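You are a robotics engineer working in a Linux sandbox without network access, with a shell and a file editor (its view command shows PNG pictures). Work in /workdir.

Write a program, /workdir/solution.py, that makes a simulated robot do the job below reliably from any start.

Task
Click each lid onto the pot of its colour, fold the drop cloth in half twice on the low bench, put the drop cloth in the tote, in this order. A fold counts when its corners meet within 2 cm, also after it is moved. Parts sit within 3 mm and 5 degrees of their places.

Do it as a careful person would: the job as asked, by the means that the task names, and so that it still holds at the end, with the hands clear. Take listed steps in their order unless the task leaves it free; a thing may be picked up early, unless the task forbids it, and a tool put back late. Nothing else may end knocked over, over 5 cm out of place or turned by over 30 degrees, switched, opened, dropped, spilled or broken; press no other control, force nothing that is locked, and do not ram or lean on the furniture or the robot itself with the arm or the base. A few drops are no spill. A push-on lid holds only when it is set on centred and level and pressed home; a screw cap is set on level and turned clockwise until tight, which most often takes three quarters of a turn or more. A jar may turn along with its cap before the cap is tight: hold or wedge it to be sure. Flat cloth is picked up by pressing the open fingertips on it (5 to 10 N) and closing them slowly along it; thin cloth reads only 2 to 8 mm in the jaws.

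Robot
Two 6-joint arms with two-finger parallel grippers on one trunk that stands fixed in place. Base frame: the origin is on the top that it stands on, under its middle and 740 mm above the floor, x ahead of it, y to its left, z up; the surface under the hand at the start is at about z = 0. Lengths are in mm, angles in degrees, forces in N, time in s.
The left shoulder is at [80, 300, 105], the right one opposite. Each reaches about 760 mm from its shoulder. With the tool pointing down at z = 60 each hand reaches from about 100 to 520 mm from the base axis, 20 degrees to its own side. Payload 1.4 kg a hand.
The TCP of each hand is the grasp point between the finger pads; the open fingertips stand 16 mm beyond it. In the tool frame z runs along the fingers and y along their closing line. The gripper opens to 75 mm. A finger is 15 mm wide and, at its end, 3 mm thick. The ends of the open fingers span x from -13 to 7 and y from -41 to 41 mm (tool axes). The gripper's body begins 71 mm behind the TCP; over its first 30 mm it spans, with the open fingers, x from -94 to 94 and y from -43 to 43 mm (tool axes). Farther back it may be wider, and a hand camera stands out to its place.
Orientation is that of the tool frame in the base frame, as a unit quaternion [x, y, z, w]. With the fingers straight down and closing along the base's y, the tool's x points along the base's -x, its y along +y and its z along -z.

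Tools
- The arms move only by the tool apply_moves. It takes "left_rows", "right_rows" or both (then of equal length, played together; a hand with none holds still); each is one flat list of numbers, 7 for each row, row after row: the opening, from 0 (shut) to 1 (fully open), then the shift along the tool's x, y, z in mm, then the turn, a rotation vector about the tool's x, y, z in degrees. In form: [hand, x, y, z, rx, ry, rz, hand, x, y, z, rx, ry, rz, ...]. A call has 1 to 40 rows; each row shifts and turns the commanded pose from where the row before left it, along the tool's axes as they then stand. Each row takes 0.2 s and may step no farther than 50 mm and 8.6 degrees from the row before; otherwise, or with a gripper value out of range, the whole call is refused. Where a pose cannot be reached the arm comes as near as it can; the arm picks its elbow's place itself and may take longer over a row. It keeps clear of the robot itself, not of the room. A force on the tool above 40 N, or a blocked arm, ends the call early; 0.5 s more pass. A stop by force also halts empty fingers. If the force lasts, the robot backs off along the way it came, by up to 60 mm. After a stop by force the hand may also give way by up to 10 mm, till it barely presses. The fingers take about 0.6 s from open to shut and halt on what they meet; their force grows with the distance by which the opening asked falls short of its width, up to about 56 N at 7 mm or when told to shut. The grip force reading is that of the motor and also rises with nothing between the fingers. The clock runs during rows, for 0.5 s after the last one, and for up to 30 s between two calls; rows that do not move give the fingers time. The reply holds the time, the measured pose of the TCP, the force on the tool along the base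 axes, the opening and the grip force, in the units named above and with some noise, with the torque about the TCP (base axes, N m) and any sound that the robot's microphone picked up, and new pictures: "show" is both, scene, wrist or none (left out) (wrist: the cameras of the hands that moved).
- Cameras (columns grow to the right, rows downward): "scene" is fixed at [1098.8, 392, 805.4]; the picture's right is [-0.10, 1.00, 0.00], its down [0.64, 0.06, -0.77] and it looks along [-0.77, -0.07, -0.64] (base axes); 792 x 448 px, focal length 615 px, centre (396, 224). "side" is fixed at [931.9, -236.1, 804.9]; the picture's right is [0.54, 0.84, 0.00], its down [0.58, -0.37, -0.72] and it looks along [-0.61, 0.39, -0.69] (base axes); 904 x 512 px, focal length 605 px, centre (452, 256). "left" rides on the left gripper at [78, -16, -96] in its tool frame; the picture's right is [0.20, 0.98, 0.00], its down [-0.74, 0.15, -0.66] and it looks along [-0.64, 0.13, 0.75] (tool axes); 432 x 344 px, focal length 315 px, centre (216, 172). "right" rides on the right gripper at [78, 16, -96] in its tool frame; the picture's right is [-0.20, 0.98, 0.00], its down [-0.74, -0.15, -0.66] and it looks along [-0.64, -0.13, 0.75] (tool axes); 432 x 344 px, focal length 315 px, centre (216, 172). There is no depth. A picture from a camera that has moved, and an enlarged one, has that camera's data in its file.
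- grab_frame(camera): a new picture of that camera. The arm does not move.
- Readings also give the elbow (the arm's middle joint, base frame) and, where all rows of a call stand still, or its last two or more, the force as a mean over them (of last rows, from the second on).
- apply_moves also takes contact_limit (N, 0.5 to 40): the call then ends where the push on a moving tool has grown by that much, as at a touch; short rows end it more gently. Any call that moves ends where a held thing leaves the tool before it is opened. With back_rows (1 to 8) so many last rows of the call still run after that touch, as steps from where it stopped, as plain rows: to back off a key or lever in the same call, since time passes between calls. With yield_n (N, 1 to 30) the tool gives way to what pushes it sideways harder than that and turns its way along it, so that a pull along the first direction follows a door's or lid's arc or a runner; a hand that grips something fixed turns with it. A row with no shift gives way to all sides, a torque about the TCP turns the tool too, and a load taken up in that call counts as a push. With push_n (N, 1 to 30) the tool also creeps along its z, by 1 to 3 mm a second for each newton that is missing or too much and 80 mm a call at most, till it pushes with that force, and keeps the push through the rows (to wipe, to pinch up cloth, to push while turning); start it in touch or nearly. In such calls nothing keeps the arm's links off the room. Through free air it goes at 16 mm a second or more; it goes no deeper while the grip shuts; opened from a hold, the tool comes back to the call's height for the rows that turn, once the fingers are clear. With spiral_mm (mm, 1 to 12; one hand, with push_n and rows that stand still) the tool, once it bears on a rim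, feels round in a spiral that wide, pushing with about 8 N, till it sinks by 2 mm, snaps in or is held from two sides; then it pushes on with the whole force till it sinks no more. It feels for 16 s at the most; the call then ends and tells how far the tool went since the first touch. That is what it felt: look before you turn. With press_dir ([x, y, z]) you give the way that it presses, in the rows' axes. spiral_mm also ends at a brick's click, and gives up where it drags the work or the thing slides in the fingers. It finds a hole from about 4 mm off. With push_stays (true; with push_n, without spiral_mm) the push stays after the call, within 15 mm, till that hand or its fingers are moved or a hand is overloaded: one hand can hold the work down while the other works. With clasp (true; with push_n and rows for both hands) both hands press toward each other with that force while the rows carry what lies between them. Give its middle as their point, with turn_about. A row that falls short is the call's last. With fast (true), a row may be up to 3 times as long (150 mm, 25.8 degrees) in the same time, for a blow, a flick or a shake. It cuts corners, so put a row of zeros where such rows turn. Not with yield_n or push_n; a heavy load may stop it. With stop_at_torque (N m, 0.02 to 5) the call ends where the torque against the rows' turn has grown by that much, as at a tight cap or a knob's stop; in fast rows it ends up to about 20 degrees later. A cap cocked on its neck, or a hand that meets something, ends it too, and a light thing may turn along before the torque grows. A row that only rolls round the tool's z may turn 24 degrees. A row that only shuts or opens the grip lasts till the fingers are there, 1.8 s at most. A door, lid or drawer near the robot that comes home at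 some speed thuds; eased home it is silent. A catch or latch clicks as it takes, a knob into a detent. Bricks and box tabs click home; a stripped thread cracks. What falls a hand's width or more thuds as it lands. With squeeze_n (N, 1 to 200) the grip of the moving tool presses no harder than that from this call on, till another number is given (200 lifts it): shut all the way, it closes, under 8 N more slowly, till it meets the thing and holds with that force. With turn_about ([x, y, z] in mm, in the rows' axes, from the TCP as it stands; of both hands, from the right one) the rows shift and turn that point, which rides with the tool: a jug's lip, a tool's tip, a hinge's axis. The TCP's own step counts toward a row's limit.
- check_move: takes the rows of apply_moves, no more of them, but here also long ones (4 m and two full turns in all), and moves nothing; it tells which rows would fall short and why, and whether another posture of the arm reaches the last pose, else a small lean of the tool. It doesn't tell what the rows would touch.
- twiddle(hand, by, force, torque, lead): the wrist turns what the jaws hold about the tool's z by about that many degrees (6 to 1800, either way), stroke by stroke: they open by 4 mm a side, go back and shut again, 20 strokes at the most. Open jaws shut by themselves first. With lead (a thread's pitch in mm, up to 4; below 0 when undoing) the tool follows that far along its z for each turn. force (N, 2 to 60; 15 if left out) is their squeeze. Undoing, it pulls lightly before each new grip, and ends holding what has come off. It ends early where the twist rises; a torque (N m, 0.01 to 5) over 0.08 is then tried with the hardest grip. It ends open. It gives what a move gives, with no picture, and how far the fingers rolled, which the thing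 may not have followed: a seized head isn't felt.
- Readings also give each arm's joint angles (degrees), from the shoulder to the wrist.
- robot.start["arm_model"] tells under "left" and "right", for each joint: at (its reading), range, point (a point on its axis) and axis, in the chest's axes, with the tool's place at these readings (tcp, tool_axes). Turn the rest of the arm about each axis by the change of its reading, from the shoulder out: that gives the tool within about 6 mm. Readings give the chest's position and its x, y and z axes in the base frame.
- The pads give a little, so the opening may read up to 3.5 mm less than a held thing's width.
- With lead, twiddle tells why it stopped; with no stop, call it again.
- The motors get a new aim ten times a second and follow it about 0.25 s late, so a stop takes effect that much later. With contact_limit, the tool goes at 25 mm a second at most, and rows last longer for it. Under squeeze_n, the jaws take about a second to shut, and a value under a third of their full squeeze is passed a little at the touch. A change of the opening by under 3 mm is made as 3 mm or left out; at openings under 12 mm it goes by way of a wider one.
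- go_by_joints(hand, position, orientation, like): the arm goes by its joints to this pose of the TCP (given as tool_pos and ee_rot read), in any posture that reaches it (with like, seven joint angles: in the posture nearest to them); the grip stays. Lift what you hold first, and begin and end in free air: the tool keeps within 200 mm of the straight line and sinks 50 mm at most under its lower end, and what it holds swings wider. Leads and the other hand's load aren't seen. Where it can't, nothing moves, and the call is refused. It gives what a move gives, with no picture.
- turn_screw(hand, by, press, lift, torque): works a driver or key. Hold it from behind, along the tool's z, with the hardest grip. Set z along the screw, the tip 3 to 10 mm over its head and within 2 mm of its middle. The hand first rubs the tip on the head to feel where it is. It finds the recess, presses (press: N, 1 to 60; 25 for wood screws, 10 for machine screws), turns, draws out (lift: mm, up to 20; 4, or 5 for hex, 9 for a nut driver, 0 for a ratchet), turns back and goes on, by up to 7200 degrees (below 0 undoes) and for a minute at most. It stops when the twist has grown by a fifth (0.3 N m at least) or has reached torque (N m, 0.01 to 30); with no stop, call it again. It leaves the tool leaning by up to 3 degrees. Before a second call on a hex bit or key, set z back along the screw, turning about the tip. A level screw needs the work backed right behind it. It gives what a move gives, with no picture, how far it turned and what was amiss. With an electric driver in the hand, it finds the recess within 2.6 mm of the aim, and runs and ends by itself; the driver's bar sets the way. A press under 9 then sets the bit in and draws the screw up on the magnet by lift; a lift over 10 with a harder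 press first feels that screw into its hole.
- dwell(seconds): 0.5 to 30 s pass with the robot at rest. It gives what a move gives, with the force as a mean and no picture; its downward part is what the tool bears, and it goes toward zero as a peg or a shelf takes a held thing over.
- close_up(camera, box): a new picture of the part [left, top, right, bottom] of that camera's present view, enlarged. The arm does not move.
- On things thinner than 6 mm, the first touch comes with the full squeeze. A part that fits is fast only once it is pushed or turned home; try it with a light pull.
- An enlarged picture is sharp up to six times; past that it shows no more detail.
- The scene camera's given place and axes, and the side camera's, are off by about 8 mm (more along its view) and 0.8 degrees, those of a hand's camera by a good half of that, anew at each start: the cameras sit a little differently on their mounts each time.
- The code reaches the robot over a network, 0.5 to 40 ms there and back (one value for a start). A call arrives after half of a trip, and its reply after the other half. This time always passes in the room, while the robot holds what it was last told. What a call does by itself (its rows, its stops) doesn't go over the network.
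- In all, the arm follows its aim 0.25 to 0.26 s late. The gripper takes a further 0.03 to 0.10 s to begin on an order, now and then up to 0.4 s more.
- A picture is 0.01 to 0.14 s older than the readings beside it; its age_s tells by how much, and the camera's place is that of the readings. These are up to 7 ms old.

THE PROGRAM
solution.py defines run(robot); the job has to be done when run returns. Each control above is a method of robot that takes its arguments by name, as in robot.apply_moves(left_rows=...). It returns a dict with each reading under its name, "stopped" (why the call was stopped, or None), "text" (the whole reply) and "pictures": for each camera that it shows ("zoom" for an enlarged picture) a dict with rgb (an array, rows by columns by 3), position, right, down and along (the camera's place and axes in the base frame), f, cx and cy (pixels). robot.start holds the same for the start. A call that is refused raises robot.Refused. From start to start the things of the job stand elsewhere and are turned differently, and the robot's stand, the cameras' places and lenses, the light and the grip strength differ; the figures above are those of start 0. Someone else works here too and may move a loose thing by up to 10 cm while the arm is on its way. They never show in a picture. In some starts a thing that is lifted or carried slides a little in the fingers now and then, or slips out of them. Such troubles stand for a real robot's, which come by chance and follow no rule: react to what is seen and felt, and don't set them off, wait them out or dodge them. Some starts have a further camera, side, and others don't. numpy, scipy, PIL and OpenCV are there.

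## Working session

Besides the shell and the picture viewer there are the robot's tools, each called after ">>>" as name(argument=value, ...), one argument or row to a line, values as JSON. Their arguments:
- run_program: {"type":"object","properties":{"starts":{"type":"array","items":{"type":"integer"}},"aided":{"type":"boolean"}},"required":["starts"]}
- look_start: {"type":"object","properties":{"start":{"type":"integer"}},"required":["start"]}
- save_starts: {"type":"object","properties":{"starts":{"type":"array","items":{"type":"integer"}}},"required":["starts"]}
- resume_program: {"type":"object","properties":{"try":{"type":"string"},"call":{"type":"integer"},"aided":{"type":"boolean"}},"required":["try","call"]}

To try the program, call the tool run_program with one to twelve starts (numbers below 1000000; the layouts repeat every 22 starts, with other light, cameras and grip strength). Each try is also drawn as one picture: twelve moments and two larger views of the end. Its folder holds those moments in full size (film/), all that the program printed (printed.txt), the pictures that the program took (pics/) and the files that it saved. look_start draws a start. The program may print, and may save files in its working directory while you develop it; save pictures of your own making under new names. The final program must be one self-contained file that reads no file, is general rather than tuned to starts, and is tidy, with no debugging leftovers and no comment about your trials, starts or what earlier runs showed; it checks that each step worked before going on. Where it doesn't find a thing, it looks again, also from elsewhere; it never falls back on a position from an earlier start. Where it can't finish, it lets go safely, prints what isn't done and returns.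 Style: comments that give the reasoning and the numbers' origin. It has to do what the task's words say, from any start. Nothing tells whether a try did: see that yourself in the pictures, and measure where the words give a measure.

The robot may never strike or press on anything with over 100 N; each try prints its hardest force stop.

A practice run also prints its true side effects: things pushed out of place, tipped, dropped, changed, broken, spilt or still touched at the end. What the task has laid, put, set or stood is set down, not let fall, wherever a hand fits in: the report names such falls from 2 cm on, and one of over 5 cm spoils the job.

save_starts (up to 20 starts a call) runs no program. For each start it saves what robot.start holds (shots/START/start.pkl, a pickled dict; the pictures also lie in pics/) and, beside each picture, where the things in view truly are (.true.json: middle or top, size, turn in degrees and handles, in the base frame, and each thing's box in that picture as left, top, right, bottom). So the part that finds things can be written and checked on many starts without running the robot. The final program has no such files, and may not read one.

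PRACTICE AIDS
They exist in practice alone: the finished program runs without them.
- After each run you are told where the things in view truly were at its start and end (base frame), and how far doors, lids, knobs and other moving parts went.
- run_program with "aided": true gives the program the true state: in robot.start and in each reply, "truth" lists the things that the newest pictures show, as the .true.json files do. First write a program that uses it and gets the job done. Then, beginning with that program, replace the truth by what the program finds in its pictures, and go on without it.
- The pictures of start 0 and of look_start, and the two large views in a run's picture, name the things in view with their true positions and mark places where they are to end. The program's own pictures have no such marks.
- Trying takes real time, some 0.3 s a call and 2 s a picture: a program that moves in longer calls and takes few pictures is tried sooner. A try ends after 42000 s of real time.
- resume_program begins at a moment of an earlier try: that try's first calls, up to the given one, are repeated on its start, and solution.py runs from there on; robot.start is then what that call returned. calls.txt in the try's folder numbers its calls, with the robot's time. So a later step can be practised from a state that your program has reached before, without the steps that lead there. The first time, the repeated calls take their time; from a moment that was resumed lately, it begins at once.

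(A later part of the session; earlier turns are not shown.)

```bash
cd /workdir; python3 - <<'E'
import re
s=open('src/d_survey.py').read()
for n in ['fixed_shots','hand_shot','park','find_tote']:
    m=re.search(r'    def %s\(.*?(?=\n    def |\n    # --|\Z)'%n,s,re.S);print(m.group(0))
s=open('src/e_lids.py').read()
for n in ['dip']:
    m=re.search(r'    def %s\(.*?(?=\n    def |\n    # --|\Z)'%n,s,re.S);print(m.group(0))
E
```

```text
    def fixed_shots(self, points=None):
        """A picture from each fixed camera, enlarged to these points if any are given."""
        shots = []
        for name, wide in self.wide.items():
            if points is None:
                picture = self.robot.grab_frame(camera=name)["pictures"][name]
            else:
                wide.update()
                pixels = wide.pixel(points)
                low, high = np.maximum(pixels.min(0), 0), np.minimum(pixels.max(0), wide.size)
                if np.any(high - low < 20):
                    continue
                box = [int(v) for v in (*low, *high)]
                picture = self.robot.close_up(camera=name, box=box)["pictures"]["zoom"]
            shots.append(FixedShot(picture, wide.errors, self.arms))
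        return shots

    def hand_shot(self, arm):
        """A row at rest lets the arm settle, and gives picture and readings together."""
        self.take(self.robot.apply_moves(**{arm.name + "_rows": [arm.grip] + [0.0] * 6},
                                         show="wrist"))
        return HandShot(self.reply["pictures"][arm.name], arm, self.other(arm))

    def park(self, points, arms=None):
        """Draws the arms in, out of the fixed cameras' way to these points."""
        for arm in arms or self.arms:
            yaws, postures = grid(np.arange(0, 121, 15) * arm.side, np.arange(3))
            bends = np.array([[-32, 12, -10], [-12, -8, -10], [15, -20, -10]])[postures]
            q = arm.true_angles(np.c_[yaws, bends, 0 * yaws, 0 * yaws] * DEG)
            q = np.vstack([arm.q, q[self.is_free(arm, q)]])
            cost = self.blocked(arm, q, points) + 0.012 * norm(q - arm.q)
            cost += (arm.forward(q)[0][:, 2] < 135) | (q[:, 0] * arm.side < -5 * DEG)
            for k in np.argsort(cost)[:12]:
                if k == 0:
                    break
                path = self.route(arm, q[k])
                if path is not None and self.follow({arm: path}, 260):
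                    break

    def find_tote(self, around):
        """Whether the fixed cameras show the tote about there."""
        shots = self.fixed_shots(box_corners(around + 30 * UP, [280, 260, 30]))
        found, sure = max((seek_tote(shot, around) for shot in shots), key=lambda pair: pair[1],
                          default=(None, 0))
        if sure > 0.5:
            self.things = [thing for thing in self.things if thing is not self.tote] + [found]
            self.tote = found
            for shot in shots:
                for reach in (20, 10, 4):
                    seen = match_all(shot, [found], reach)
                    adjust(self.sightings + seen, [found.pose, *self.cameras.values()], 2)
                self.sightings += seen
        note('tote', sure, found and found.place)
        return sure > 0.5

    def dip(self, arm, depth):
        """Lowers the hand by the shoulder alone. That arc is nearly upright, and no other
        joint stirs in its friction."""
        step = depth / -arm.jacobian(arm.q, arm.tip)[2, 1]
        lead = np.sign(depth) * arm.friction(arm.q)[1]
        aim = arm.aim + np.eye(6)[1] * (step + lead - arm.lead[1])
        arm.lead[1] = lead
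        self.send({arm: np.linspace(arm.aim, aim, 6)[1:]})
```

```bash
cd /workdir; sh dev/ov.sh 085 | awk '{n=length($0); print substr($0,1,16) " ... " substr($0,n>420?n-420:17)}'; cat dev/ov.sh dev/nt.sh; cat build.py | head -70; cat cl.sh full.sh
```

```text
== 085_start0: 7 ... an 329 l1F r0N|178 span 582 l2F r0N|209 span 334 l2F r3F|268 span 346 l2N r3N|303 span 587 l1N r3N|336 span 345 l2F r3N|383 span 588 l1F r3N|413 span 317 l1F r0F|450 !! the cloth was not carried through: stopped in row 9 (right hand|473 tail 399 l1F r3N|489 span 579 l1F r3N|520 span 319 l1F r0F|578 span 323 l1N r0N|613 span 596 l2N r0N|643 span 324 l1F r0N|679 span 587 l2F r0N|703 !! no corner of the cloth lies flat |
== 085_start1: 8 ... corner of the cloth lies flat |237 tail 450 l0r r2F|244 span 472 l0r r2F|284 span 318 l3F r2F|301 put |332 nipped l0F r1F|354 placed l0F r1F|358 folded |369 patted |398 side 231 l3r r3r|401 dragged l3r r3r|407 creep l3r r3r|412 creep l3r r3r|417 creep l3r r3r|425 placed l3r r3r|432 folded |441 patted |459 scooped l3r|462 stow 1 l3r|465 stow 2 l3r|468 stow 3 l3r|471 stow 4 l1r|474 stow 5 l3r|477 stow 6 l3r|488 stowed |
== 085_start10:  ... 9 span 495 l2N r0F|342 !! the cloth was not carried through: stopped in row 15 (right han|378 end l1r|397 tail 401 l1r r3N|411 span 550 l1r r3N|441 span 312 l1r r0F|486 span 591 l1r r3F|520 span 329 l2F r3F|581 put |608 nipped l1F r0F|751 span 333 l1F r0N|788 span 594 l2F r0N|819 span 339 l2F r3F|837 put |865 nipped l1F r0F|883 placed l1F r0F|887 folded |898 patted |917 !! the cloth lies out of the left hand's reach |
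== 085_start12:  ... 1N|540 span 325 l0F r1N|580 span 573 l3F r1N|612 span 336 l3F r2F|629 put |668 nipped l0F r1F|690 placed l3F r1F|694 folded |705 patted |733 side 234 l2r r2r|736 dragged l2r r2r|742 creep l2r r2r|747 creep l2r r2r|752 creep l2r r2r|759 placed l2r r2r|766 folded |775 patted |793 scooped l2r|796 stow 1 l2r|799 stow 2 l2r|802 stow 3 l2r|805 stow 4 l1r|808 stow 5 l1r|811 stow 6 l0r|816 drawn l0r|821 drawn l0r|828 stowed |
== 085_start13:  ... 3 l0r r2r|482 span 530 l0N r2r|512 span 238 l3F r2r|551 span 526 l0F r2r|582 span 329 l0F r1F|599 put |627 nipped l3F r2F|648 placed l3F r2F|652 folded |663 patted |694 side 241 l1r r2r|697 dragged l1r r2r|703 creep l1r r2r|708 creep l1r r2r|713 creep l1r r2r|720 placed l1r r2r|727 folded |736 patted |757 scooped l2r|760 stow 1 l2r|763 stow 2 l2r|766 stow 3 l2r|769 stow 4 l0r|772 stow 5 l2r|775 stow 6 l2r|786 stowed |
== 085_start14:  ... 0 l0r r2N|229 span 579 l0r r2N|259 span 298 l0r r1F|300 span 574 l0r r2F|331 span 333 l3F r2F|367 put |395 nipped l0F r1F|417 placed l3F r1F|421 folded |432 patted |462 side 227 l3r r0r|465 dragged l3r r0r|471 creep l3r r0r|476 creep l3r r0r|481 creep l3r r0r|490 placed l3r r0r|499 folded |508 patted |526 scooped l3r|529 stow 1 l3r|532 stow 2 l3r|535 stow 3 l3r|538 stow 4 l3r|541 stow 5 l3r|544 stow 6 l3r|555 stowed |
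== 085_start15:  ... 6 l2r r0r|137 span 542 l2r r0r|167 span 322 l1F r0r|214 span 583 l2F r0r|244 span 333 l2F r3F|279 put |307 nipped l1F r0F|327 placed l1F r0F|331 folded |342 patted |383 side 233 l3r r0r|386 dragged l3r r0r|392 creep l3r r0r|397 creep l3r r0r|402 creep l3r r0r|409 placed l3r r0r|416 folded |425 patted |446 scooped l0r|449 stow 1 l0r|452 stow 2 l0r|455 stow 3 l0r|458 stow 4 l0r|461 stow 5 l0r|464 stow 6 l0r|475 stowed |
== 085_start19:  ... 3 l0r r2N|120 span 502 l0r r2N|151 span 334 l3F r2N|186 span 587 l0F r2N|216 span 324 l0F r1F|233 put |260 nipped l3F r2F|280 placed l3F r2F|284 folded |295 patted |322 side 221 l1r r2r|325 dragged l1r r2r|331 creep l1r r2r|336 creep l1r r2r|341 creep l1r r1r|348 placed l1r r1r|355 folded |364 patted |383 scooped l1r|386 stow 1 l1r|389 stow 2 l1r|392 stow 3 l1r|395 stow 4 l1r|398 stow 5 l1r|401 stow 6 l1r|412 stowed |
== 085_start3: 9 ... 2N|598 span 303 l3F r2N|634 span 589 l0F r2N|664 span 331 l0F r1F|744 put |772 nipped l3F r2F|796 placed l3F r2F|800 folded |811 patted |841 side 228 l1r r1r|844 dragged l1r r1r|850 creep l1r r1r|855 creep l1r r1r|860 creep l1r r1r|869 placed l1r r1r|876 folded |885 patted |926 scooped l1r|929 stow 1 l1r|932 stow 2 l1r|935 stow 3 l1r|938 stow 4 l3r|941 stow 5 l3r|944 stow 6 l3r|949 drawn l3r|954 drawn l3r|961 stowed |
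== 085_start5: 8 ...  nipped l2F r3F|508 span 325 l2N r3F|549 span 592 l2N r0F|580 span 317 l1F r0F|617 put |647 nipped l2F r3F|673 placed l2F r3F|677 folded |688 patted |710 placed r1r|740 side 187 l2r r1r|743 dragged l2r r1r|749 creep l2r r2r|754 creep l2r r2r|759 creep l1r r1r|768 placed l1r r1r|775 folded |784 patted |802 scooped l1r|805 stow 1 l1r|808 stow 2 l1r|811 stow 3 l1r|814 stow 4 l1r|817 stow 5 l2r|820 stow 6 l1r|831 stowed |
== 085_start6: 8 ... 46 l3r r2F|318 span 501 l3r r1N|362 span 421 l3r r0N|386 !! no corner of the cloth lies flat |421 end r0N|438 tail 437 l2r r0N|447 span 485 l2r r0N|491 span 477 l2r r1N|515 !! no corner of the cloth lies flat |565 end r3r|585 tail 230 l0r r3r|596 span 325 l0r r3r|620 !! no corner of the cloth lies flat |663 end r0N|680 tail 419 l3r r0N|688 span 450 l3r r0N|732 span 437 l3r r1N|759 !! no corner of the cloth lies flat |
== 085_start7: 8 ... 3N|449 span 337 l2F r3N|486 span 594 l1F r3N|516 span 332 l1F r0F|533 put |564 nipped l2F r3F|584 placed l1F r3F|588 folded |599 patted |628 side 232 l3r r3r|631 dragged l3r r0r|637 creep l3r r0r|642 creep l3r r0r|647 creep l3r r0r|654 placed l3r r0r|661 folded |670 patted |687 scooped l0r|690 stow 1 l0r|693 stow 2 l0r|696 stow 3 l0r|699 stow 4 l0r|702 stow 5 l2r|705 stow 6 l2r|710 drawn l2r|715 drawn l2r|722 stowed |
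for d in runs/$1_*; do echo "== ${d##*/}: $(grep -E '##|TROUBLE' $d/notes.txt | grep -v -E '## (flaps|trouble|hang|half)' | sed -E 's/^([0-9]+): ## /\1 /; s/ t=[0-9]+ \[\[.*\]\] sides \[[^]]*\]//; s/\(.([lr]).,\s*([0-9]), ([0-9]+), [0-9.]+, .([FNr]).\)/\1\2\4/g; s/[][,]//g; s/: TROUBLE/ !!/' | cut -c1-70 | tr '\n' '|')"; done
cd /workdir; cat runs/$1*/notes.txt | grep -v ': carry' | sed -E "s/sides \[[^]]*\]//; s/, /,/g; s/  +/ /g; s/angle 90 straight 0.00 //" | cut -c1-${2:-170}
import sys,glob,re
src=''.join(open(f).read() for f in sorted(glob.glob('/workdir/src/[a-y]_*.py')))
open('/workdir/dev/lib.py','w').write(src+'\ndef note(*a): print(*a)\ndef keep(*a): pass\ndef see(*a): pass\ndef save(*a,**k): pass\n')
if len(sys.argv)>1:
    open('/workdir/solution.py','w').write(src+'\n\n'+open('/workdir/dev/devtools.py').read()+'\n\n'+open(sys.argv[1]).read())
else:
    src+=open(glob.glob('/workdir/src/z_*.py')[0]).read()
    open('/workdir/solution.py','w').write(re.sub(r'(?m)^ *(note|keep|see|save)\(.*\n','',src))
cd /workdir; (sed -n '1,/^def run/p' src/z_run.py | sed '$d' | sed "s/^PATIENCE = [0-9.]*/PATIENCE = ${1:-800}/"; cat <<'E'
def main(robot):
    m = Stower(robot)
    m.survey()
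    save(m, 'lids')
    print(put_cloth_away(m))
E
) | sh mk.sh
cd /workdir; sed 's/^def run(robot)/def main(robot)/' src/z_run.py | sh mk.sh
```

```bash
cd /workdir; sed -n 1,33p src/c_sight.py; sed -n '/^class Tote/,/^def pattern_fit/p' src/c_sight.py; sed -n '/^def seek_tote/,/def bodies/p' src/d_survey.py; cat dev/devtools.py | cut -c1-200; tail -3 exp/util.py | cut -c1-400; cat mk.sh
```

```text
# ----------------------------------------------------------------------------
# Seeing the coloured things: outlines are matched in pictures, and one least
# squares fit settles the things' places and the errors of cameras and arms.
# ----------------------------------------------------------------------------

# Hue, its spread and the least saturation. Yellow is narrow: bare wood lies next to it.
HUES = {"red": (358, 22, 0.40), "yellow": (52, 11, 0.55),
        "green": (135, 40, 0.28), "blue": (220, 22, 0.42)}
RING = along(np.linspace(0, 2 * np.pi, 48, endpoint=False))


def colour_scores(rgb):
    hsv = cv2.cvtColor(cv2.GaussianBlur(rgb.astype(np.float32) / 255, (0, 0), 0.7),
                       cv2.COLOR_RGB2HSV)
    lit = np.clip(hsv[..., 2] / 0.08 - 1, 0, 1)
    return {name: (np.clip(2 - 1.3 * np.abs((hsv[..., 0] - hue + 180) % 360 - 180) / spread, 0, 1)
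                   * np.clip((hsv[..., 1] - saturation) / 0.25 + 0.5, 0, 1) * lit)
            for name, (hue, spread, saturation) in HUES.items()}


def colour_tints(rgb):
    """How far each pixel leans to each colour, above what bare wood shows. Unlike the
    scores, this still steps at an outline under glare or in deep shade."""
    r, g, b = np.moveaxis(cv2.GaussianBlur(rgb.astype(np.float32), (0, 0), 0.7), 2, 0)
    total = r + g + b + 50
    return {"red": np.maximum((r - g - 0.5 * np.maximum(g - b, 0)) / total, -0.03),
            "yellow": np.maximum((np.minimum(r, g) - b) / total, 0.07),
            "green": np.maximum((g - np.maximum(r, b)) / total, -0.01),
            "blue": np.maximum((b - np.maximum(r, g)) / total, 0.0)}


class Tote(Body):
    HALF, HEIGHT, WALL, FLOOR = np.array([155.0, 120]), 60.0, 6.0, 4.0
    GIVE = [50, 50, 0.3, 0.1 * DEG, 0.1 * DEG, 20 * DEG]

    def outline(self, eye):
        parts = []
        for k, out in enumerate(RING[::12]):
            way = np.cross(UP, out)
            wall, length = self.HALF[k % 2], self.HALF[1 - k % 2]
            z = 0 if eye @ out > wall else self.HEIGHT
            points = out * wall + z * UP + np.linspace(-0.8, 0.8, 16)[:, None] * length * way
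            parts.append((points, 0 * points + way, 0 * points + out))
        return parts

    @classmethod
    def pattern(cls, towards):
        x, y = grid(np.linspace(-1, 1, 5), np.linspace(-1, 1, 5))
        edge = np.maximum(np.abs(x), np.abs(y)) == 1
        inside = np.c_[np.c_[x, y] * (cls.HALF - 12), 0 * x + cls.HEIGHT]
        outside = np.c_[np.c_[x, y] * (cls.HALF + 12), 0 * x][edge]
        outside[outside @ towards < 0, 2] = cls.HEIGHT
        return inside, outside

    def hides(self, points, eye):
        return np.zeros(len(points), bool)

    def distance(self, points):
        """To the walls and the floor: a hand may go inside."""
        yaw = heading(self.axes[:, 0])
        solid = box_distance(points, self.place, yaw, np.r_[self.HALF, self.HEIGHT])
        hollow = box_distance(points, self.place + (500 + self.FLOOR) * UP, yaw,
                              np.r_[self.HALF - self.WALL, 500])
        above = np.maximum(points[..., 2] - self.HEIGHT, 0)
        return np.maximum(solid, np.where(hollow < 0, np.hypot(hollow, above), -np.inf))


def pattern_fit(shot, colour, kind, places, yaw=0.0):
def seek_tote(shot, around):
    places = square_round(around, 150, 10, 0)
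    yaws = np.arange(-90, 90, 6) * DEG
    fits = np.array([pattern_fit(shot, "blue", Tote, places, yaw) for yaw in yaws])
    yaw, place = np.unravel_index(fits.argmax(), fits.shape)
    tote = Tote("blue", places[place], Tote.GIVE, yaws[yaw])
    sightings = lock_on(shot, [tote], [tote.pose], 22)
    share = sightings[0].share if sightings else 0
    return tote, share * min(1, fits.max() + 0.3)


class Surveyor(Mover):
    def __init__(self, robot):
        super().__init__(robot)
        pictures = robot.start["pictures"]
        self.cameras = {name: Unknown(np.repeat([7, 12, 0.6 * DEG], [2, 1, 3]))
                        for name in ("scene", "side") if name in pictures}
        self.wide = {name: FixedShot(pictures[name], errors, ())
                     for name, errors in self.cameras.items()}
        self.mounts = {arm: HandShot(pictures[arm.name], arm, self.other(arm)) for arm in self.arms}
        self.pots, self.lids, self.capped, self.tote = {}, {}, {}, None
        self.board, self.lid_side = None, np.zeros(3)  # about its middle; from pots to lids
        self.sightings = []

    @property
    def bodies(self):
import pickle, time, traceback, sys, os
np.set_printoptions(precision=1, suppress=True, linewidth=170)
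_take = Mover.take
def take(self, reply):
    _take(self, reply)
    extra = [l for l in reply['text'].split('\n') if not any(l.startswith(a) for a in ('clock', 'stops so far', 'left_', 'right_', 'chest', 'left joints', 'right joints', 'pics/', 'picture', 'Picture'
    if (extra or reply['stopped']) and not os.environ.get('QUIET'): note('   !', reply['clock'], reply['stopped'], [e[:150] for e in extra])
Mover.take = take
def slim(r):
    return dict(r, pictures={c: dict(p, rgb=int(p['rgb'].sum(dtype=np.int64))) for c, p in r.get('pictures', {}).items()})
class Recorder:
    def __init__(s, robot):
        s._r = robot; s.start = robot.start; s.Refused = robot.Refused; s.n = 0
        s._f = open('replies.pkl', 'wb'); pickle.dump(('start', {}, slim(robot.start)), s._f); s.truth = robot.start.get('truth')
    def __getattr__(s, name):
        def call(**k):
            r = getattr(s._r, name)(**k); s.n += 1; CALLS[0] = s.n
            pickle.dump((name, k, slim(r)), s._f); s._f.flush()
            if r.get('truth'): s.truth = r['truth']
            return r
        return call
def run(robot):
    main(robot if type(robot).__name__ == 'Replay' else Recorder(robot))
LOG = []
def note(*a):
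    line = ' '.join('%.2f' % x if isinstance(x, float) else str(x) for x in a)
    if os.environ.get('QUIET'): return
    if os.path.basename(os.getcwd()) == 'dev': print(line)
    else: open('notes.txt', 'a').write('%d: %s\n' % (CALLS[0], line))
CALLS = [0]
class _P(pickle.Pickler):
    def persistent_id(s, o):
        if isinstance(o, type) and globals().get(o.__name__) is o and o.__module__ == _P.__module__: return o.__name__
        if isinstance(o, Recorder): return 'robot'
def save(m, name='state', **more):
    m.__dict__.update(more)
    for s in [*m.wide.values(), *m.mounts.values()]: s.__dict__.pop('scores', None); s.__dict__.pop('tints', None)
    _P(open(name + '.pkl', 'wb')).dump(dict(m.__dict__, sightings=[])); print('saved', name, 'after own call', CALLS[0])
def load(robot, run, kind, name='state'):
    import glob
    class U(pickle.Unpickler):
        def persistent_load(s, n): return robot if n == 'robot' else globals()[n]
    d = U(open(glob.glob('/workdir/runs/%s*/%s.pkl' % (run, name))[0], 'rb')).load()
    m = kind.__new__(kind); m.__dict__.update(d)
    for u in m.cameras.values(): u.expected = u.value.copy(); u.give = u.give * 0.05
    return m
def cloth(m, text=''):
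    t = [t for t in m.robot.truth if t['name'] == 'drop cloth']
    if not t: print(text, 'cloth not in view'); return None
    c = np.array(t[0]['own_corners']); print(text, 't=%.0f' % m.reply['clock'], c.astype(int).tolist(), 'sides', norm(c - np.roll(c, -1, 0)), 'open', t[0]['lies_open'], 'top', t[0]['top_z']); return c
def peek(m, text='', box=None):
    n = 'side' if 'side' in m.wide else 'scene'
    m.robot.grab_frame(camera=n); return cloth(m, text)
def keep(m, shot, tag=''):
    if os.path.basename(os.getcwd()) == 'dev' or not m.robot.truth: return
    t = [t for t in m.robot.truth if t['name'] == 'drop cloth']
    d = dict(rgb=shot.rgb, place=shot.place, axes=shot.axes, f=shot.f, centre=shot.centre, hidden=np.packbits(shot.hidden > 0), hand=isinstance(shot, HandShot), tag=tag, call=CALLS[0],
             corners=np.array(t[0]['own_corners']) if t else None, middle=t[0]['centre'] if t else None)
    pickle.dump(d, open('kept.pkl', 'ab'))
    if not t: note('##',text,'not in view');return
    c=np.array(t[0]['own_corners'])
    note('##',text,'t=%.0f'%m.reply['clock'],c.astype(int).tolist(),'sides',norm(c-np.roll(c,-1,0)).astype(int),[(a.name[0],int(norm(c-a.tip).argmin()),int(norm(c-a.tip).min()),a.opening,'F' if a.hold.fit else 'N' if a.hold.neat else 'r') for a in m.arms if a.hold])
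cd /workdir; cat exp/util.py - > exp/_x.py; python3 build.py exp/_x.py
```

```bash
cd /workdir; cat > /tmp/e1.py <<'E'
from sub import *
# --- core: the press follows
sub('src/a_core.py','''        self.wound = np.zeros(6)  # the part of the aim that presses on the work
''','''        self.push = np.zeros(3)  # the force with which the fingertips are to press on the work
        self.wound = np.zeros(6)  # the part of the aim that does so
''')
sub('src/a_core.py','''    def hand_bulk(self, opening):''','''    def winding(self, q):
        """How far the joints' springs must be wound in these postures to give the push."""
        points, axes, tool = self.chain(q)
        levers = points[..., 6:, :] + (tool @ TIP)[..., None, :] - points[..., :6, :]
        return np.cross(axes, levers) @ self.push / STIFFNESS

    def hand_bulk(self, opening):''')
sub('src/a_core.py','''    def sample(self, image, points):''','''    def box_round(self, points):
        """Left, top, right and bottom of the part of the picture that shows these points, or None."""
        pixels = self.pixel(points)
        low, high = np.maximum(pixels.min(0), 0), np.minimum(pixels.max(0), self.size)
        return [int(v) for v in (*low, *high)] if np.all(high - low >= 20) else None

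    def sample(self, image, points):''')
sub('src/b_motion.py','''        arm.aim, arm.lead, arm.wound = arm.reading.copy(), np.zeros(6), np.zeros(6)
''','''        arm.aim, arm.lead = arm.reading.copy(), np.zeros(6)
        arm.push, arm.wound = np.zeros(3), np.zeros(6)
''')
sub('src/b_motion.py','''        return np.clip(wanted + leads + sag * fade + arm.wound, arm.low, arm.high)''','''        arm.wound = arm.winding(path[-1])
        return np.clip(wanted + leads + sag * fade + arm.winding(path), arm.low, arm.high)''')
sub('src/b_motion.py','''        rest, arm.wound = arm.aim - arm.wound, arm.jacobian(arm.q, arm.tip).T @ force / STIFFNESS
''','''        rest, arm.push = arm.aim - arm.wound, force
        arm.wound = arm.winding(arm.q)
''')
between('src/d_survey.py','''                pixels = wide.pixel(points)
                low, high''','''                picture = self.robot.close_up(camera=name''','''                box = wide.box_round(points)
                if not box:
                    continue
''')
sub('src/d_survey.py','''    def blocked(self''','''    def enlarge(self, shot, points):
        """A new picture of a hand's camera, of just these points of its last one."""
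        box = shot.box_round(points)
        if not box:
            return shot
        picture = self.robot.close_up(camera=shot.arm.name, box=box)["pictures"]["zoom"]
        return HandShot(picture, shot.arm, self.other(shot.arm))

    def blocked(self''')
sub('src/c_sight.py','''To the walls and the floor: a hand may go inside.''','''To the walls: a hand may go inside.''')
sub('src/c_sight.py','''        hollow = box_distance(points, self.place + (500 + self.FLOOR) * UP, yaw,
                              np.r_[self.HALF - self.WALL, 500])''','''        hollow = box_distance(points, self.place, yaw, np.r_[self.HALF - self.WALL, 999])''')
# --- hands
sub('src/f_hands.py','''class Hands(LidFitter):
''','''class Hands(LidFitter):
    stowed = False  # whether the cloth lies in the tote

''')
sub('src/f_hands.py','''        """How far these places lie from all that stands on the bench, and from its front edge."""
''','''        """How far these places lie from all that stands on the bench, and from its front edge."""
        if self.stowed:
            return -self.from_tote(points) - Tote.WALL
''')
# --- chart
sub('src/g_chart.py','''step=1.0, z=1.0):''','''step=1.0, z=1.0, on_blue=False):''')
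sub('src/g_chart.py','''        self.pale -= self.level_of_wood()
''','''        self.pale -= self.level_of_wood()
        if on_blue:
            self.pale = 0.25 * (1 - shot.sample(shot.scores["blue"], self.places))
''')
sub('src/g_chart.py','''(fit > max(0.45, 0.66 * fit.max()))''','''(fit > 0.46)''')
# --- spread
sub('src/h_spread.py','''    def __init__(self, inset, opening, held, yaw=0.0, tilt=0.0):
        self.inset, self.opening, self.held, self.yaw, self.tilt = inset, opening, held, yaw, tilt

    def place(self, corner):
        return corner.place + self.inset * along(corner.inward)
''','''    def __init__(self, inset, opening, held, yaw=0.0, tilt=0.0, height=0.0):
        self.inset, self.opening, self.held = inset, opening, held
        self.yaw, self.tilt, self.height = yaw, tilt, height

    def place(self, corner):
        return corner.place + self.inset * along(corner.inward) + self.height * UP

    def tilted(self, tool, corner):
        return from_rotvec(np.cross(along(corner.inward), UP) * self.tilt) @ tool
''')
sub('src/h_spread.py','''        place = pinch.place(corner)
        tool = from_rotvec(np.cross(along(corner.inward), UP) * pinch.tilt) @ tool
''','''        place, tool = pinch.place(corner), pinch.tilted(tool, corner)
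''')
sub('src/h_spread.py','''    def chart(self, shot, centre, half=150, step=1.25):
        keep(self, shot)
        return Chart(shot, at_height(centre, 0), half, self.room, step)
''','''    def chart(self, shot, centre, half=150, step=1.25, z=1.0):
        keep(self, shot)
        return Chart(shot, at_height(centre, 0), half, self.room, step,
                     z + Tote.FLOOR * self.stowed, self.stowed)
''')
sub('src/h_spread.py','''    def look_for_tote(self):''','''    @property
    def stower(self):
        return min(self.arms, key=lambda arm: norm(arm.base - self.tote.place))

    def look_for_tote(self):''')
sub('src/h_spread.py','''        if len(places) < 400:
            raise Trouble("the cloth is not in sight")
''','''        if len(places) < 400:
            return self.take_out()
''')
sub('src/h_spread.py','''        raise Trouble("no end of the cloth is to be had")
''','''        self.take_out()

    def take_out(self):
        """Lifts the cloth out of the tote, by the middle of what shows there."""
        arm, middle = self.stower, at_height(self.tote.place, 0)
        yaw, pinch = heading(middle - arm.base), Pinch(0, 60, 0, height=Tote.FLOOR + 3 * LAYER)
        self.stowed = True
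        try:
            self.set_jaws({arm: JAW})
            shot = self.look_at(arm, middle, yaw, self.drapes(70), 380) or self.hand_shot(arm)
            chart = self.chart(shot, middle, 190, 3)
            depth = cv2.distanceTransform((chart.cloth > 0.5).astype(np.uint8), cv2.DIST_L2, 3)
            if depth.max() * chart.step < 15:
                raise Trouble("no end of the cloth is to be had")
            spot = Corner(chart.places.reshape(-1, 3)[depth.argmax()], yaw)
            if not self.close_on(arm, spot, pinch, self.approach(arm, spot, pinch, **ANY_SCOOP)[0]):
                raise Trouble("the fingers missed the cloth")
        finally:
            self.stowed = False
        # Straight up and then a little toward the arm, the cloth does not draw the tote along.
        self.carry({arm: [at_height(arm.tip, 300), at_height(arm.tip - 40 * along(yaw), 500)]})
''')
sub('src/h_spread.py','''        if not (far.hold or near.hold):
            self.take_any_end()
''','''        if self.stowed:
            self.take_out()
        if not (far.hold or near.hold):
            self.take_any_end()
''')
sub('src/h_spread.py','''LONG, SHORT = LENGTH - 20''','''LAYER = 2.7  # what a layer of it adds to a loose stack
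LONG, SHORT = LENGTH - 20''')
# --- fold
sub('src/i_fold.py','''def fit_edge(charts, frame, width):''','''# The corners have to meet within 20 mm, of which the stack's height takes some.
GAP_ALLOWED = 17.0
PATIENCE = 1700.0  # s on the robot's clock, after which the cloth gets no new attempt


def outline_fits(charts, frames, pairs):
    """For each frame, how many of these pairs of places show cloth and wood, in this order."""
    # 1 is cloth, -1 wood, 0 unseen.
    evidence = np.clip(sum(2 * chart.cloth - chart.seen for chart in charts), -1, 1)
    return sum(np.maximum(np.minimum(charts[0].at(evidence, frames(*inner)),
                                     -charts[0].at(evidence, frames(*outer))), 0)
               for inner, outer in pairs)


def fit_edge(charts, frame, width):''')
sub('src/i_fold.py','''DRAGGED = 190.0


# The corners''','''DRAGGED = 190.0
# The corners''')
sub('src/i_fold.py','''        return None
    # 1 is cloth, -1 wood, 0 unseen.
    evidence = np.clip(sum(2 * chart.cloth - chart.seen for chart in charts), -1, 1)
''','''        return None
''')
sub('src/i_fold.py','''    fits = sum(np.maximum(np.minimum(charts[0].at(evidence, frames(*inner)),
                                     -charts[0].at(evidence, frames(*outer))), 0) for inner, outer in pairs)
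''','''    fits = outline_fits(charts, frames, pairs)
''')
sub('src/i_fold.py','''class Folder(Spreader):
''','''class Folder(Spreader):
    doubts = 0  # how often a stack's top corner did not show

''')
sub('src/i_fold.py','''    def fold_once(self):''','''    # -- checking and squaring the corners --------------------------------------

    def measure_stack(self, arm, corner, layers):
        """A stack's corner as seen from above, and the way from its apex to the top layer's.
        That is endless if either does not show."""
        self.set_jaws({arm: JAW})
        for distance, reach in ((220, 45), (340, 110), (220, 45)):
            shot = self.look_at(arm, corner.place + 20 * along(corner.inward), corner.inward,
                                self.drapes(35), distance)
            seen = shot and self.chart(shot, corner.place, reach + 80).stack(corner, reach)
            corner = seen or corner
            if seen and distance < 300:
                shot = self.enlarge(shot, box_corners(corner.place + 35 * along(corner.inward), [70, 70, 5]))
                chart = self.chart(shot, corner.place, 110, 0.5, layers * LAYER - 1)
                corner = chart.stack(corner, 15) or corner
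                top = chart.top_corner(corner)
                see(self, 'measured %s' % (top if top is None else (top - corner.place) @ turn(2, corner.inward)), arm, corner, False)
                if top is not None:
                    return corner, at_height(top - corner.place, 0)
                break
        return corner, np.full(3, np.inf)

    def draw_top(self, arm, corner, offset):
        """One fingertip stands at the stack's edge as a fence, and the other draws the layers
        that lie short up to it."""
        off = np.clip(wrap(heading(offset) - corner.inward), -45 * DEG, 45 * DEG)
        way, stroke = along(corner.inward + off), min(norm(offset) + 3, JAW - 27)
        pinch = Pinch((stroke + 27) / 2, stroke + 27, 0, 90 * DEG, 2.5 * DEG, Tote.FLOOR * self.stowed)

        def fence(corner):
            """The fingers' line runs through a point 14 mm in, so that both are on the cloth's side."""
            return Corner(corner.place + 14 * along(corner.inward) - (14 * np.cos(off) + 2) * way,
                          heading(way))

        tool, chart = self.approach(arm, fence(corner), pinch, spread=15, both_ways=True)
        start = fence(chart.stack(corner, 20) or corner)
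        if self.press_on(arm, pinch.place(start), pinch.tilted(tool, start), 4):
            line = at_height(tool[:, 1], 0)
            self.draw_finger(arm, -stroke * np.sign(line @ way) * line)
            self.bear(arm, 0 * UP, 2)
        self.dip(arm, -45)

    def square_up(self, arm, corner, layers, wanted):
        """Brings the layers' corners together, if they are farther apart than wanted. Gives the
        stack's corner and their gap."""
        for attempt in range(4):
            corner, offset = self.measure_stack(arm, corner, layers)
            if norm(offset) < min(wanted + 3 * attempt, GAP_ALLOWED) or attempt == 3:
                break
            try:
                if np.isfinite(norm(offset)):
                    self.draw_top(arm, corner, offset)
                else:
                    arm.wish = self.approach(arm, corner, scoop(20), **ANY_SCOOP)[0]
                    self.pat({arm: corner})
            except Trouble as trouble:
                note('no squaring', trouble)
                break
        return corner, norm(offset)

    def insist_on(self, gap, allowed=GAP_ALLOWED):
        """Corners that do not meet mean a new beginning, while there is time for one. A top corner
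        that does not show is likely turned over, unless the pictures hardly ever show it."""
        self.doubts += np.isinf(gap)
        if gap > allowed and (gap < np.inf or self.doubts <= 3) and self.reply["clock"] < 0.7 * PATIENCE:
            raise Trouble("the cloth's corners do not meet")

    def fold_once(self):''')
sub('src/i_fold.py','''        for arm in self.arms:
            keep(self, self.hand_shot(arm), 'patted')
        self.carry({arm: [at_height(arm.tip, 110)] for arm in self.arms})
''','''        self.carry({arm: [at_height(arm.tip, 110)] for arm in self.arms})
        self.among(self.drapes(50), lambda: self.park(lower[self.far].place[None], [self.far]))
        for arm in (self.near, self.far):
            lower[arm], gap = self.square_up(self.near, lower[arm], 2, 13)
            self.insist_on(gap, 25)
''')
sub('src/i_fold.py','''        self.among(self.drapes(50), lambda: self.park(side(0, HALF_LONG)[None], [far]))
''','')
between('src/i_fold.py','''        for arm in self.arms:
            keep(self, self.hand_shot(arm), 'folded')''','''    def lift_off''','''        see(self, 'folded')
        self.pat({near: lower[near]})
        self.carry({arm: [at_height(arm.tip, 110)] for arm in self.arms})
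        self.among(self.drapes(50), lambda: self.park(lower[far].place[None], [far]))
        lower[near], gap = self.square_up(near, lower[near], 4, 9)
        see(self, 'squared')
        self.insist_on(gap)
        save(self, 'twice', lower=lower)
        return lower

''')
E
PYTHONPATH=. python3 /tmp/e1.py
cat > src/j_stow.py <<'E'


# ----------------------------------------------------------------------------
# Stowing: only one arm reaches into the tote. Hung from one hand the layers would fan out,
# so the hand drags the cloth over the rim, where friction keeps them together. It leads the
# cloth by the second fold's open end, where the fold joins what the fingers do not get.
# ----------------------------------------------------------------------------

# A packet is the frame of the folded cloth's middle. Its leading corner lies at -QUARTER.
QUARTER = np.array([WIDTH / 4, HALF_LONG / 2])
TRAIL = heading(QUARTER)  # dragged, the cloth trails this far off the packet's way ahead
HITCH = 180.0  # and it turns like a trailer of this length
# The fingertips' way from the tote's middle: toward its far wall, along it, and up. The open
# corners run 140 mm to the side and must still cross the near wall. The last legs swing the
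# cloth round, till its long side lies along the tote's. A lower hand would draw the tote along.
WAY_IN = ((-150, 0, 92), (-80, 18, 105), (0, 38, 110))
WAY_ROUND = ((58, 72, 105), (78, 112, 75), (80, 120, 28))


class Stower(Folder):
    def packet_of(self, lower):
        frame, width = self.frame_of(lower)
        return Frames(frame(-QUARTER[0], width / 2), frame.yaw + np.pi, -frame.side)

    @staticmethod
    def packet_corner(packet, side):
        """The leading corner (-1) or the open ones (1)."""
        return Corner(packet(-QUARTER[0], side * QUARTER[1]), packet.yaw - side * packet.side * np.pi / 4)

    def tote_frame(self, side):
        """The tote's middle, with the way ahead to its far long wall."""
        ahead = self.tote.axes[:, 1] * np.sign(self.tote.axes[:, 1] @ (self.tote.place - self.middle))
        return Frames(at_height(self.tote.place, 0), heading(ahead), side)

    # -- lining the cloth up with the tote --------------------------------------

    def find_packet(self, expected):
        """The folded cloth as the fixed cameras show it, about there."""
        self.among(self.drapes(50), lambda: self.park(square_round(expected.origin, 120, 60, 0)))
        charts = [self.chart(shot, expected.origin, 270, 2.5, 2 * LAYER)
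                  for shot in self.fixed_shots(box_corners(expected.origin, [250, 250, 5]))]
        ahead, across, turned = grid(*[np.arange(-100, 101, 5)] * 2, np.arange(-69, 70, 3) * DEG)
        packets = Frames(expected(ahead, across), expected.yaw + turned, expected.side)
        pairs = [(QUARTER * (out + at * out[::-1]) - 9 * out, QUARTER * (out + at * out[::-1]) + 9 * out)
                 for out in RING[::12, :2] for at in np.linspace(-0.8, 0.8, 7)]
        fits = outline_fits(charts, packets, pairs)
        best = fits > fits.max() - 1
        note('packet', fits.max(), best.sum(), packets.origin[best].mean(0), packets.yaw[best].mean() / DEG, 'expected', expected.origin, expected.yaw / DEG)
        if fits.max() < 9:
            return expected
        return Frames(packets.origin[best].mean(0), packets.yaw[best].mean(), expected.side)

    def strain_of_stow(self, packets):
        """The leading corner should point where the way into the tote begins, and be easy to take."""
        tote, corner = self.tote_frame(packets.side), self.packet_corner(packets, -1)
        pull = packets.yaw + packets.side * TRAIL + np.pi
        bearing = heading(tote(*WAY_IN[1]) - packets.origin)
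        slant = packets.side * wrap(bearing - tote.yaw) / DEG
        return (np.abs(wrap(pull - bearing)) / (5 * DEG) + np.maximum(np.abs(slant - 12) - 10, 0) / 3
                + shortfall(self.room(corner.place), 50, -np.inf) / 3
                + np.minimum(self.strain_at_bench(self.stower, scoop(26).place(corner), corner.inward,
                                                  20, True, 69, alone=True)[0], 60) / 2)

    def plan_packet(self, packet):
        """Where the cloth is best turned toward the tote. The hand that does it has to stand
        upright, and the corners sweep a circle of 151 mm."""
        places = self.frames(np.zeros(1), 15).origin
        reach = norm((places - self.near.base)[:, :2])
        pull = heading(self.tote_frame(packet.side)(*WAY_IN[1]) - places)
        cost = (shortfall(self.room(places), 175, 120) / 4 + shortfall(-reach, -420, -500) / 6
                + shortfall(reach, 260, 200) / 8 + norm(places - packet.origin) / 40)
        packets = Frames(places, pull + np.pi - packet.side * TRAIL, packet.side)[np.isfinite(cost)]
        cost = cost[np.isfinite(cost)] + self.strain_of_stow(packets)
        note('goal', packets.origin[cost.argmin()], packets.yaw[cost.argmin()] / DEG, cost.min())
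        return packets[[cost.argmin()]]

    def shove(self, packet, shift, angle):
        """The near hand's open fingertips press on the cloth's middle, and slide or turn it."""
        arm, shares = self.near, np.linspace(0, 1, 13)
        yaw, lean = grid(np.arange(0, 360, 10), np.arange(-10, 41, 5))
        tools = tool_axes(yaw[:, None] * DEG + shares * angle, lean[:, None] * DEG + 0 * shares)
        tips = packet.origin + 3 * LAYER * UP + shares[:, None] * shift
        low, high = (arm.for_tip(tips + up * UP, tools) for up in (0, 40))
        cost = (shortfall(np.minimum(arm.room_in_joints(low), arm.room_in_joints(high)).min(1) / DEG, 20, 5) / 2
                + shortfall(self.clearance(arm, low, JAW, touch=30).min(1), 25, 8) / 3 + np.abs(lean) / 4)
        best = cost.argmin()
        note('shove', shift, angle / DEG, 'cost', cost[best], yaw[best], lean[best])
        if np.isinf(cost[best]):
            return packet
        self.set_jaws({arm: JAW})
        self.among(self.drapes(35), lambda: self.travel(arm, high[best, 0]))
        self.follow({arm: joint_line(arm.q, low[best, 0])}, 60, rest=1)
        # Under 10 N the cloth drags on the bench with about 4 N.
        self.bear(arm, 3 * unit(shift) - 10 * UP)
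        self.follow({arm: low[best]}, 100, rest=1)
        note('shoved', arm.tip - tips[-1], self.reply[arm.name + '_force'])
        self.bear(arm, 0 * UP, 2)
        self.dip(arm, -50)
        see(self, 'shoved')
        return self.find_packet(Frames(at_height(arm.tip, 0), packet.yaw + 0.8 * angle, packet.side))

    def line_up(self, packet):
        """Slides the cloth to where there is room, and turns it. Both at once would wrinkle it."""
        for _ in range(6):
            goal = self.plan_packet(packet)
            now = Frames(packet.origin[None], np.array([packet.yaw]), packet.side)
            shift, angle = goal.origin[0] - packet.origin, wrap(goal.yaw[0] - packet.yaw)
            note('strain', self.strain_of_stow(now), self.strain_of_stow(goal))
            if self.strain_of_stow(now)[0] < self.strain_of_stow(goal)[0] + 5:
                break
            if norm(shift) > 35 or abs(angle) < 12 * DEG:
                packet = self.shove(packet, shift, 0.0)
            else:
                packet = self.shove(packet, 0 * shift, np.clip(1.1 * angle, -100 * DEG, 100 * DEG))
        return packet

    # -- over the rim -----------------------------------------------------------

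    def drag(self, arm, stops, tail):
        """Leads the cloth through these stops. The hand turns along with the cloth, whose tail
        is at first in this place. Gives where it is then."""
        tip, postures = arm.tip, [arm.q]
        for stop in stops:
            for tip in np.linspace(tip, stop, 10):
                tail = tip + HITCH * unit(at_height(tail - tip, 0))
            postures.append(self.upright(arm, stop, heading(tail - tip) + arm.hold.yaw, postures[-1]))
        note('clear', self.clearance(arm, through(postures, 12), touch=30).min())
        if not self.follow({arm: through(postures, 12)}, 90, rest=1):
            raise Trouble(f"the cloth was not carried through: {self.stop}")
        see(self, 'stow')
        return tail

    def cloth_on_rim(self):
        """How long a part of the tote's rim shows its colour to no fixed camera."""
        tote, middle = self.tote, Tote.HALF - Tote.WALL / 2
        turning = np.array([(1, 1), (-1, 1), (-1, -1), (1, -1), (1, 1)]) * middle
        rim = tote.place + np.c_[through(turning, 25), np.full(100, Tote.HEIGHT)] @ tote.axes.T
        seen, blue = np.zeros((2, 100), bool)
        for shot in self.fixed_shots(box_corners(tote.place + 30 * UP, [220, 200, 30])):
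            keep(self, shot, 'rim')
            near = rim[:, None] + np.vstack([4 * RING[::12], 9 * RING[::12], -8 * UP])
            seen |= shot.sees(rim)
            blue |= shot.sees(rim) & (shot.sample(shot.scores["blue"], near).max(1) > 0.4)
        note('rim', seen.sum(), np.flatnonzero(seen & ~blue))
        return (seen & ~blue).mean() * 4 * middle.sum()

    def stow(self, lower):
        """Puts the folded cloth in the tote, and sees that its corners still meet."""
        self.look_for_tote()
        arm, packet = self.stower, self.line_up(self.find_packet(self.packet_of(lower)))
        corner, tote = self.packet_corner(packet, -1), self.tote_frame(packet.side)
        # The hand faces away from its base when it is over the tote.
        back = along(corner.inward) @ (tote(*WAY_IN[0]) - arm.base) < 0
        corner = self.take_stack(arm, corner, scoop(26, np.pi * back), layered=True, spread=20)
        see(self, 'scooped')
        first = arm.tip - 40 * along(corner.inward)
        first[2] = np.clip(130 - self.from_tote(first), 25, 90)
        stops = [tote(*stop) for stop in WAY_IN if stop[0] > tote.measure(first)[0]]
        tail = self.drag(arm, [first, *stops], packet.origin)
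        self.find_tote(self.tote.place)
        tote = self.tote_frame(packet.side)
        tail = self.drag(arm, [tote(*stop) for stop in WAY_ROUND], tail)
        # Raising the hand draws the cloth's tail in.
        for up in (130, 170):
            if self.cloth_on_rim() <= 25:
                break
            self.drag(arm, [at_height(arm.tip, up), arm.tip], tail)
        yaw = heading(tail - arm.tip) - packet.side * TRAIL
        packet = Frames(at_height(arm.tip + 125 * unit(tail - arm.tip), 0), yaw, packet.side)
        self.lift_off([arm])
        self.stowed = True
        self.carry({arm: [at_height(arm.tip - 30 * unit(at_height(arm.tip - arm.base, 0)), 130)]})
        save(self, 'in', packet=packet)
        self.look_for_tote()
        see(self, 'stowed')
        gap = self.square_up(arm, self.packet_corner(packet, 1), 4, 12)[1]
        self.carry({arm: [at_height(arm.tip, max(arm.tip[2], 130))]})
        self.look_for_tote()
        see(self, 'end')
        if self.cloth_on_rim() > 25:
            raise Trouble("the cloth hangs over the tote's rim")
        self.insist_on(gap)
        return gap
E
cat > src/z_run.py <<'E'


# ----------------------------------------------------------------------------
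# The job
# ----------------------------------------------------------------------------

def put_cloth_away(worker):
    """Gives what could not be done. After a setback the cloth is taken up as it lies."""
    for attempt in itertools.count(1):
        try:
            if not any(arm.hold for arm in worker.arms):
                worker.look_for_tote()
            gap = worker.stow(worker.fold_again(worker.fold_once()))
            return [] if gap <= GAP_ALLOWED else ["the cloth's corners are not seen to meet"]
        except SETBACKS as trouble:
            note('TROUBLE', trouble, '' if isinstance(trouble, Trouble) else traceback.format_exc())
            see(worker, 'trouble')
            last = worker.reply["clock"] > PATIENCE or attempt > 60
            with suppress(*SETBACKS):
                worker.regroup(last)
            if last:
                return [f"the cloth is not folded and stowed: {trouble}"]


def run(robot):
    worker = Stower(robot)
    worker.survey()
    undone = worker.fit_lids()
    save(worker, 'lids')
    undone += put_cloth_away(worker)
    print("Not done: " + "; ".join(undone) if undone else "Done.")
E
cat > cl.sh <<'EE'
cd /workdir; (sed -n '1,/^def run/p' src/z_run.py | sed '$d'; echo "PATIENCE = ${1:-800}"; cat <<'E'
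def main(robot):
    m = Stower(robot)
    m.survey()
    save(m, 'lids')
    print(put_cloth_away(m))
E
) | sh mk.sh
EE
cat > full.sh <<'EE'
cd /workdir; (sed 's/^def run(robot)/def main(robot)/' src/z_run.py; echo "PATIENCE = ${1:-1200}") | sh mk.sh
EE
cat dev/mock.py | cut -c1-200
```

```text
"""mock.py RUN..: runs the cloth part of src on an ideal robot with made-up sight, to catch slips of the pen"""
import sys,os,pickle,traceback
from pl import *
from lib import *
import lib
V=os.environ.get('V')
lib.note=(lambda *a:print(*a)) if V else (lambda *a: print(*a) if a[0] in('TROUBLE',) else None)
lib.traceback=traceback
exec(open('/workdir/src/z_run.py').read(),lib.__dict__)
class Fake:
    class Refused(Exception): pass
    def __init__(s,m):
        s.r=dict(m.reply,text='',stopped=None);s.m=m;s.span=[590,470,330,330,590,330];s.truth=None
    def pic(s,name):
        if name in s.m.wide:
            w=s.m.wide[name];p,a=w.told
        else:
            arm=getattr(s.m,name);w=s.m.mounts[arm];R=Rotation.from_quat(s.r[name+'_ee_rot']).as_matrix()
            p=s.r[name+'_tool_pos']+R@w.mount[0];a=w.mount[1]@R.T
        return dict(rgb=w.rgb,f=w.f,cx=w.centre[0],cy=w.centre[1],position=p,right=a[0],down=a[1],along=a[2])
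    def apply_moves(s,show=None,**k):
        r=s.r=dict(s.r,pictures={})
        for h in('left','right'):
            if h+'_rows' in k:
                rows=np.reshape(k[h+'_rows'],(-1,7));assert np.isfinite(rows).all() and len(rows)<=40
                p=np.array(r[h+'_tool_pos']);R=Rotation.from_quat(r[h+'_ee_rot']).as_matrix()
                for row in rows: p=p+R@row[1:4];R=R@from_rotvec(row[4:]*DEG)
                r[h+'_tool_pos']=p;r[h+'_ee_rot']=Rotation.from_matrix(R).as_quat();r[h+'_opening']=max(rows[-1,0]*75,1.5);r[h+'_force']=np.zeros(3)
                if show: r['pictures'][h]=s.pic(h)
        r['clock']+=.2*len(rows)+.5
        return r
    def grab_frame(s,camera): return dict(s.r,pictures={camera:s.pic(camera)})
    def close_up(s,camera,box): return dict(s.r,pictures={'zoom':s.pic(camera)})
    def go_by_joints(s,**k): return s.r
Arm.friction=lambda s,q:np.zeros(np.shape(q))+1e-9
lib.BACKLASH=1e-9
def good(p,way):
    c=Corner(p,way);c.hems=np.ones(2)*.03;c.straight=1;return c
def stack(s,e,reach): _stack(s,e,reach);return good(e.place,e.inward)
def corners(s,near,reach,inward,spread): _corners(s,near,20,inward,0);return [good(near,inward)]
_stack,_corners=Chart.stack,Chart.corners
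Chart.stack,Chart.corners=stack,corners
lib.cloth_places=lambda ch:square_round(ch[0].places.mean((0,1)),70,3,1.)
_fit=lib.fit_edge
lib.fit_edge=lambda ch,f,w:f
def wrap_(cls,name,result):
    old=getattr(cls,name)
    def new(s,*a,**k): return result(s,old(s,*a,**k),*a)
    setattr(cls,name,new)
wrap_(Stower,'left_behind',lambda *a:False);wrap_(Stower,'cloth_on_rim',lambda *a:0)
wrap_(Stower,'stretch',lambda s,*a:s.robot.span.pop(0) if s.robot.span else 330)
Stower.find_tote=lambda s,a:True
if os.path.exists('/workdir/dev/mock_more.py'): exec(open('/workdir/dev/mock_more.py').read())
for run in sys.argv[1:]:
    m=state(run,lib.Stower,'lids');m.robot=Fake(m)
    for a in m.arms: a.aim=a.reading.copy();a.lead[:]=0;a.wound=np.zeros(6)
    lib.PATIENCE=m.reply['clock']+300
    t=time.time();print(run,lib.put_cloth_away(m),'clock %.0f cpu %.0f'%(m.reply['clock'],time.time()-t),flush=True)
    for a in m.arms: a.hold=Hold(a,Corner(a.tip,0),scoop(20));a.opening=2
    m.regroup(True)
```

```bash
cd /workdir; cat > /tmp/e2.py <<'E'
from sub import *
sub('src/h_spread.py','''        if self.stowed:
            self.take_out()
        if not (far.hold''','''        if not (far.hold''')
sub('src/i_fold.py','''        frame = self.plan_fold()
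        for _ in range(3):''','''        if self.stowed:
            self.take_out()
        frame = self.plan_fold()
        for _ in range(3):''')
between('src/i_fold.py','''    def insist_on(self''','''    def fold_once''','''    def begin_anew(self, why):
        """Gives up an attempt that has gone badly, if there is time for some more."""
        if self.reply["clock"] < 0.7 * PATIENCE:
            raise Trouble(why)

    def insist_on(self, gap, allowed=GAP_ALLOWED):
        """A top corner that does not show is likely turned over, unless the pictures never show it."""
        self.doubts += np.isinf(gap)
        if gap > allowed and (gap < np.inf or self.doubts <= 3):
            self.begin_anew("the cloth's corners do not meet")

''')
between('src/j_stow.py','''        if self.cloth_on_rim() > 25:
            raise Trouble("the cloth hangs''',None,'''        if self.cloth_on_rim() > 25:
            self.begin_anew("the cloth hangs over the tote's rim")
            return ["the cloth hangs over the tote's rim"]
        self.insist_on(gap)
        return [] if gap <= GAP_ALLOWED else ["the cloth's corners are not seen to meet"]
''')
sub('src/j_stow.py','''and sees that its corners still meet."""''','''and sees that its corners still meet. Gives what is amiss."""''')
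sub('src/z_run.py','''            gap = worker.stow(worker.fold_again(worker.fold_once()))
            return [] if gap <= GAP_ALLOWED else ["the cloth's corners are not seen to meet"]
''','''            return worker.stow(worker.fold_again(worker.fold_once()))
''')
sub('dev/mock.py','a.wound=np.zeros(6)','a.wound=np.zeros(6);a.push=np.zeros(3)')
sub('exp/lab_nip.py','a.wound=np.zeros(6)','a.wound=np.zeros(6);a.push=np.zeros(3)')
E
PYTHONPATH=. python3 /tmp/e2.py; cat dev/mock_more.py 2>/dev/null | head; cat > dev/mock_more.py <<'E'
_top=Chart.top_corner;TOPS=itertools.cycle([3,16,3,None,12,3,14,3])
def top(s,o):
    _top(s,o);t=next(TOPS);return t and o.place+t*along(o.inward+.5)
Chart.top_corner=top
def fp(s,e): _fp(s,e);return e
_fp=Stower.find_packet;Stower.find_packet=fp
E
python3 build.py exp/util.py; cd dev; V=1 timeout 500 python3 mock.py 084_start19 084_start6 2>&1 | grep -E "^(goal|strain|shove |clear|no squ|TROUBLE|084|Traceback|  File|[A-Za-z]*Error)" | cut -c1-200
```

```text
strain 0.5 planned 0.5
strain 5.1879031116274845 planned 5.187903111627489
goal [415.  78.   0.] 320.980612589394 1.5023367043079783
strain [19.] [0.]
shove [ 0. -0.  0.] 83.57867384833342 cost 1.757433061212133 280 5
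goal [415.  78.   0.] 320.980612589394 1.3007942847903937
strain [2.] [0.]
clear 36.35328851529381
clear 18.80380950766591
084_start19 [] clock 740 cpu 36
strain 0.5 planned 0.5
strain 21.61275762659128 planned 21.612757626591296
goal [ 460. -128.    0.] 208.20677074845437 8.63715020545138
strain [58.] [8.]
shove [ 0. -0.  0.] 100.0 cost 2.2746158851687532 350 5
goal [ 460. -128.    0.] 208.20677074845437 8.710117808242483
strain [18.] [8.]
shove [  4. -35.   0.] 0.0 cost 1.068393930748531 130 0
goal [ 460. -128.    0.] 208.20677074845437 8.338777798454197
strain [41.] [8.]
shove [-0. -0.  0.] 31.02744782329986 cost 2.5 0 10
goal [ 460. -128.    0.] 208.20677074845437 8.602494395059448
strain [16.] [8.]
shove [-24. -20.   0.] 0.0 cost 2.3492953670438013 280 0
goal [ 460. -128.    0.] 208.20677074845437 8.278246884865107
strain [10.] [8.]
clear 22.13008556665355
clear 23.712781843617613
084_start6 [] clock 796 cpu 40
```

```bash
cd /workdir; cp -r src bak/src_089; (cat exp/lab_nip.py; sed -n '1,/^def run/p' src/z_run.py | sed '$d'; cat <<'E'
PATIENCE=100
def main(robot):
    m=setup(robot)
    print(put_cloth_away(m))
    m.take_out();see(m,'out');m.take_tail(m.left);see(m,'tail')
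E
) | sh mk.sh
```

```text
(no output)
```

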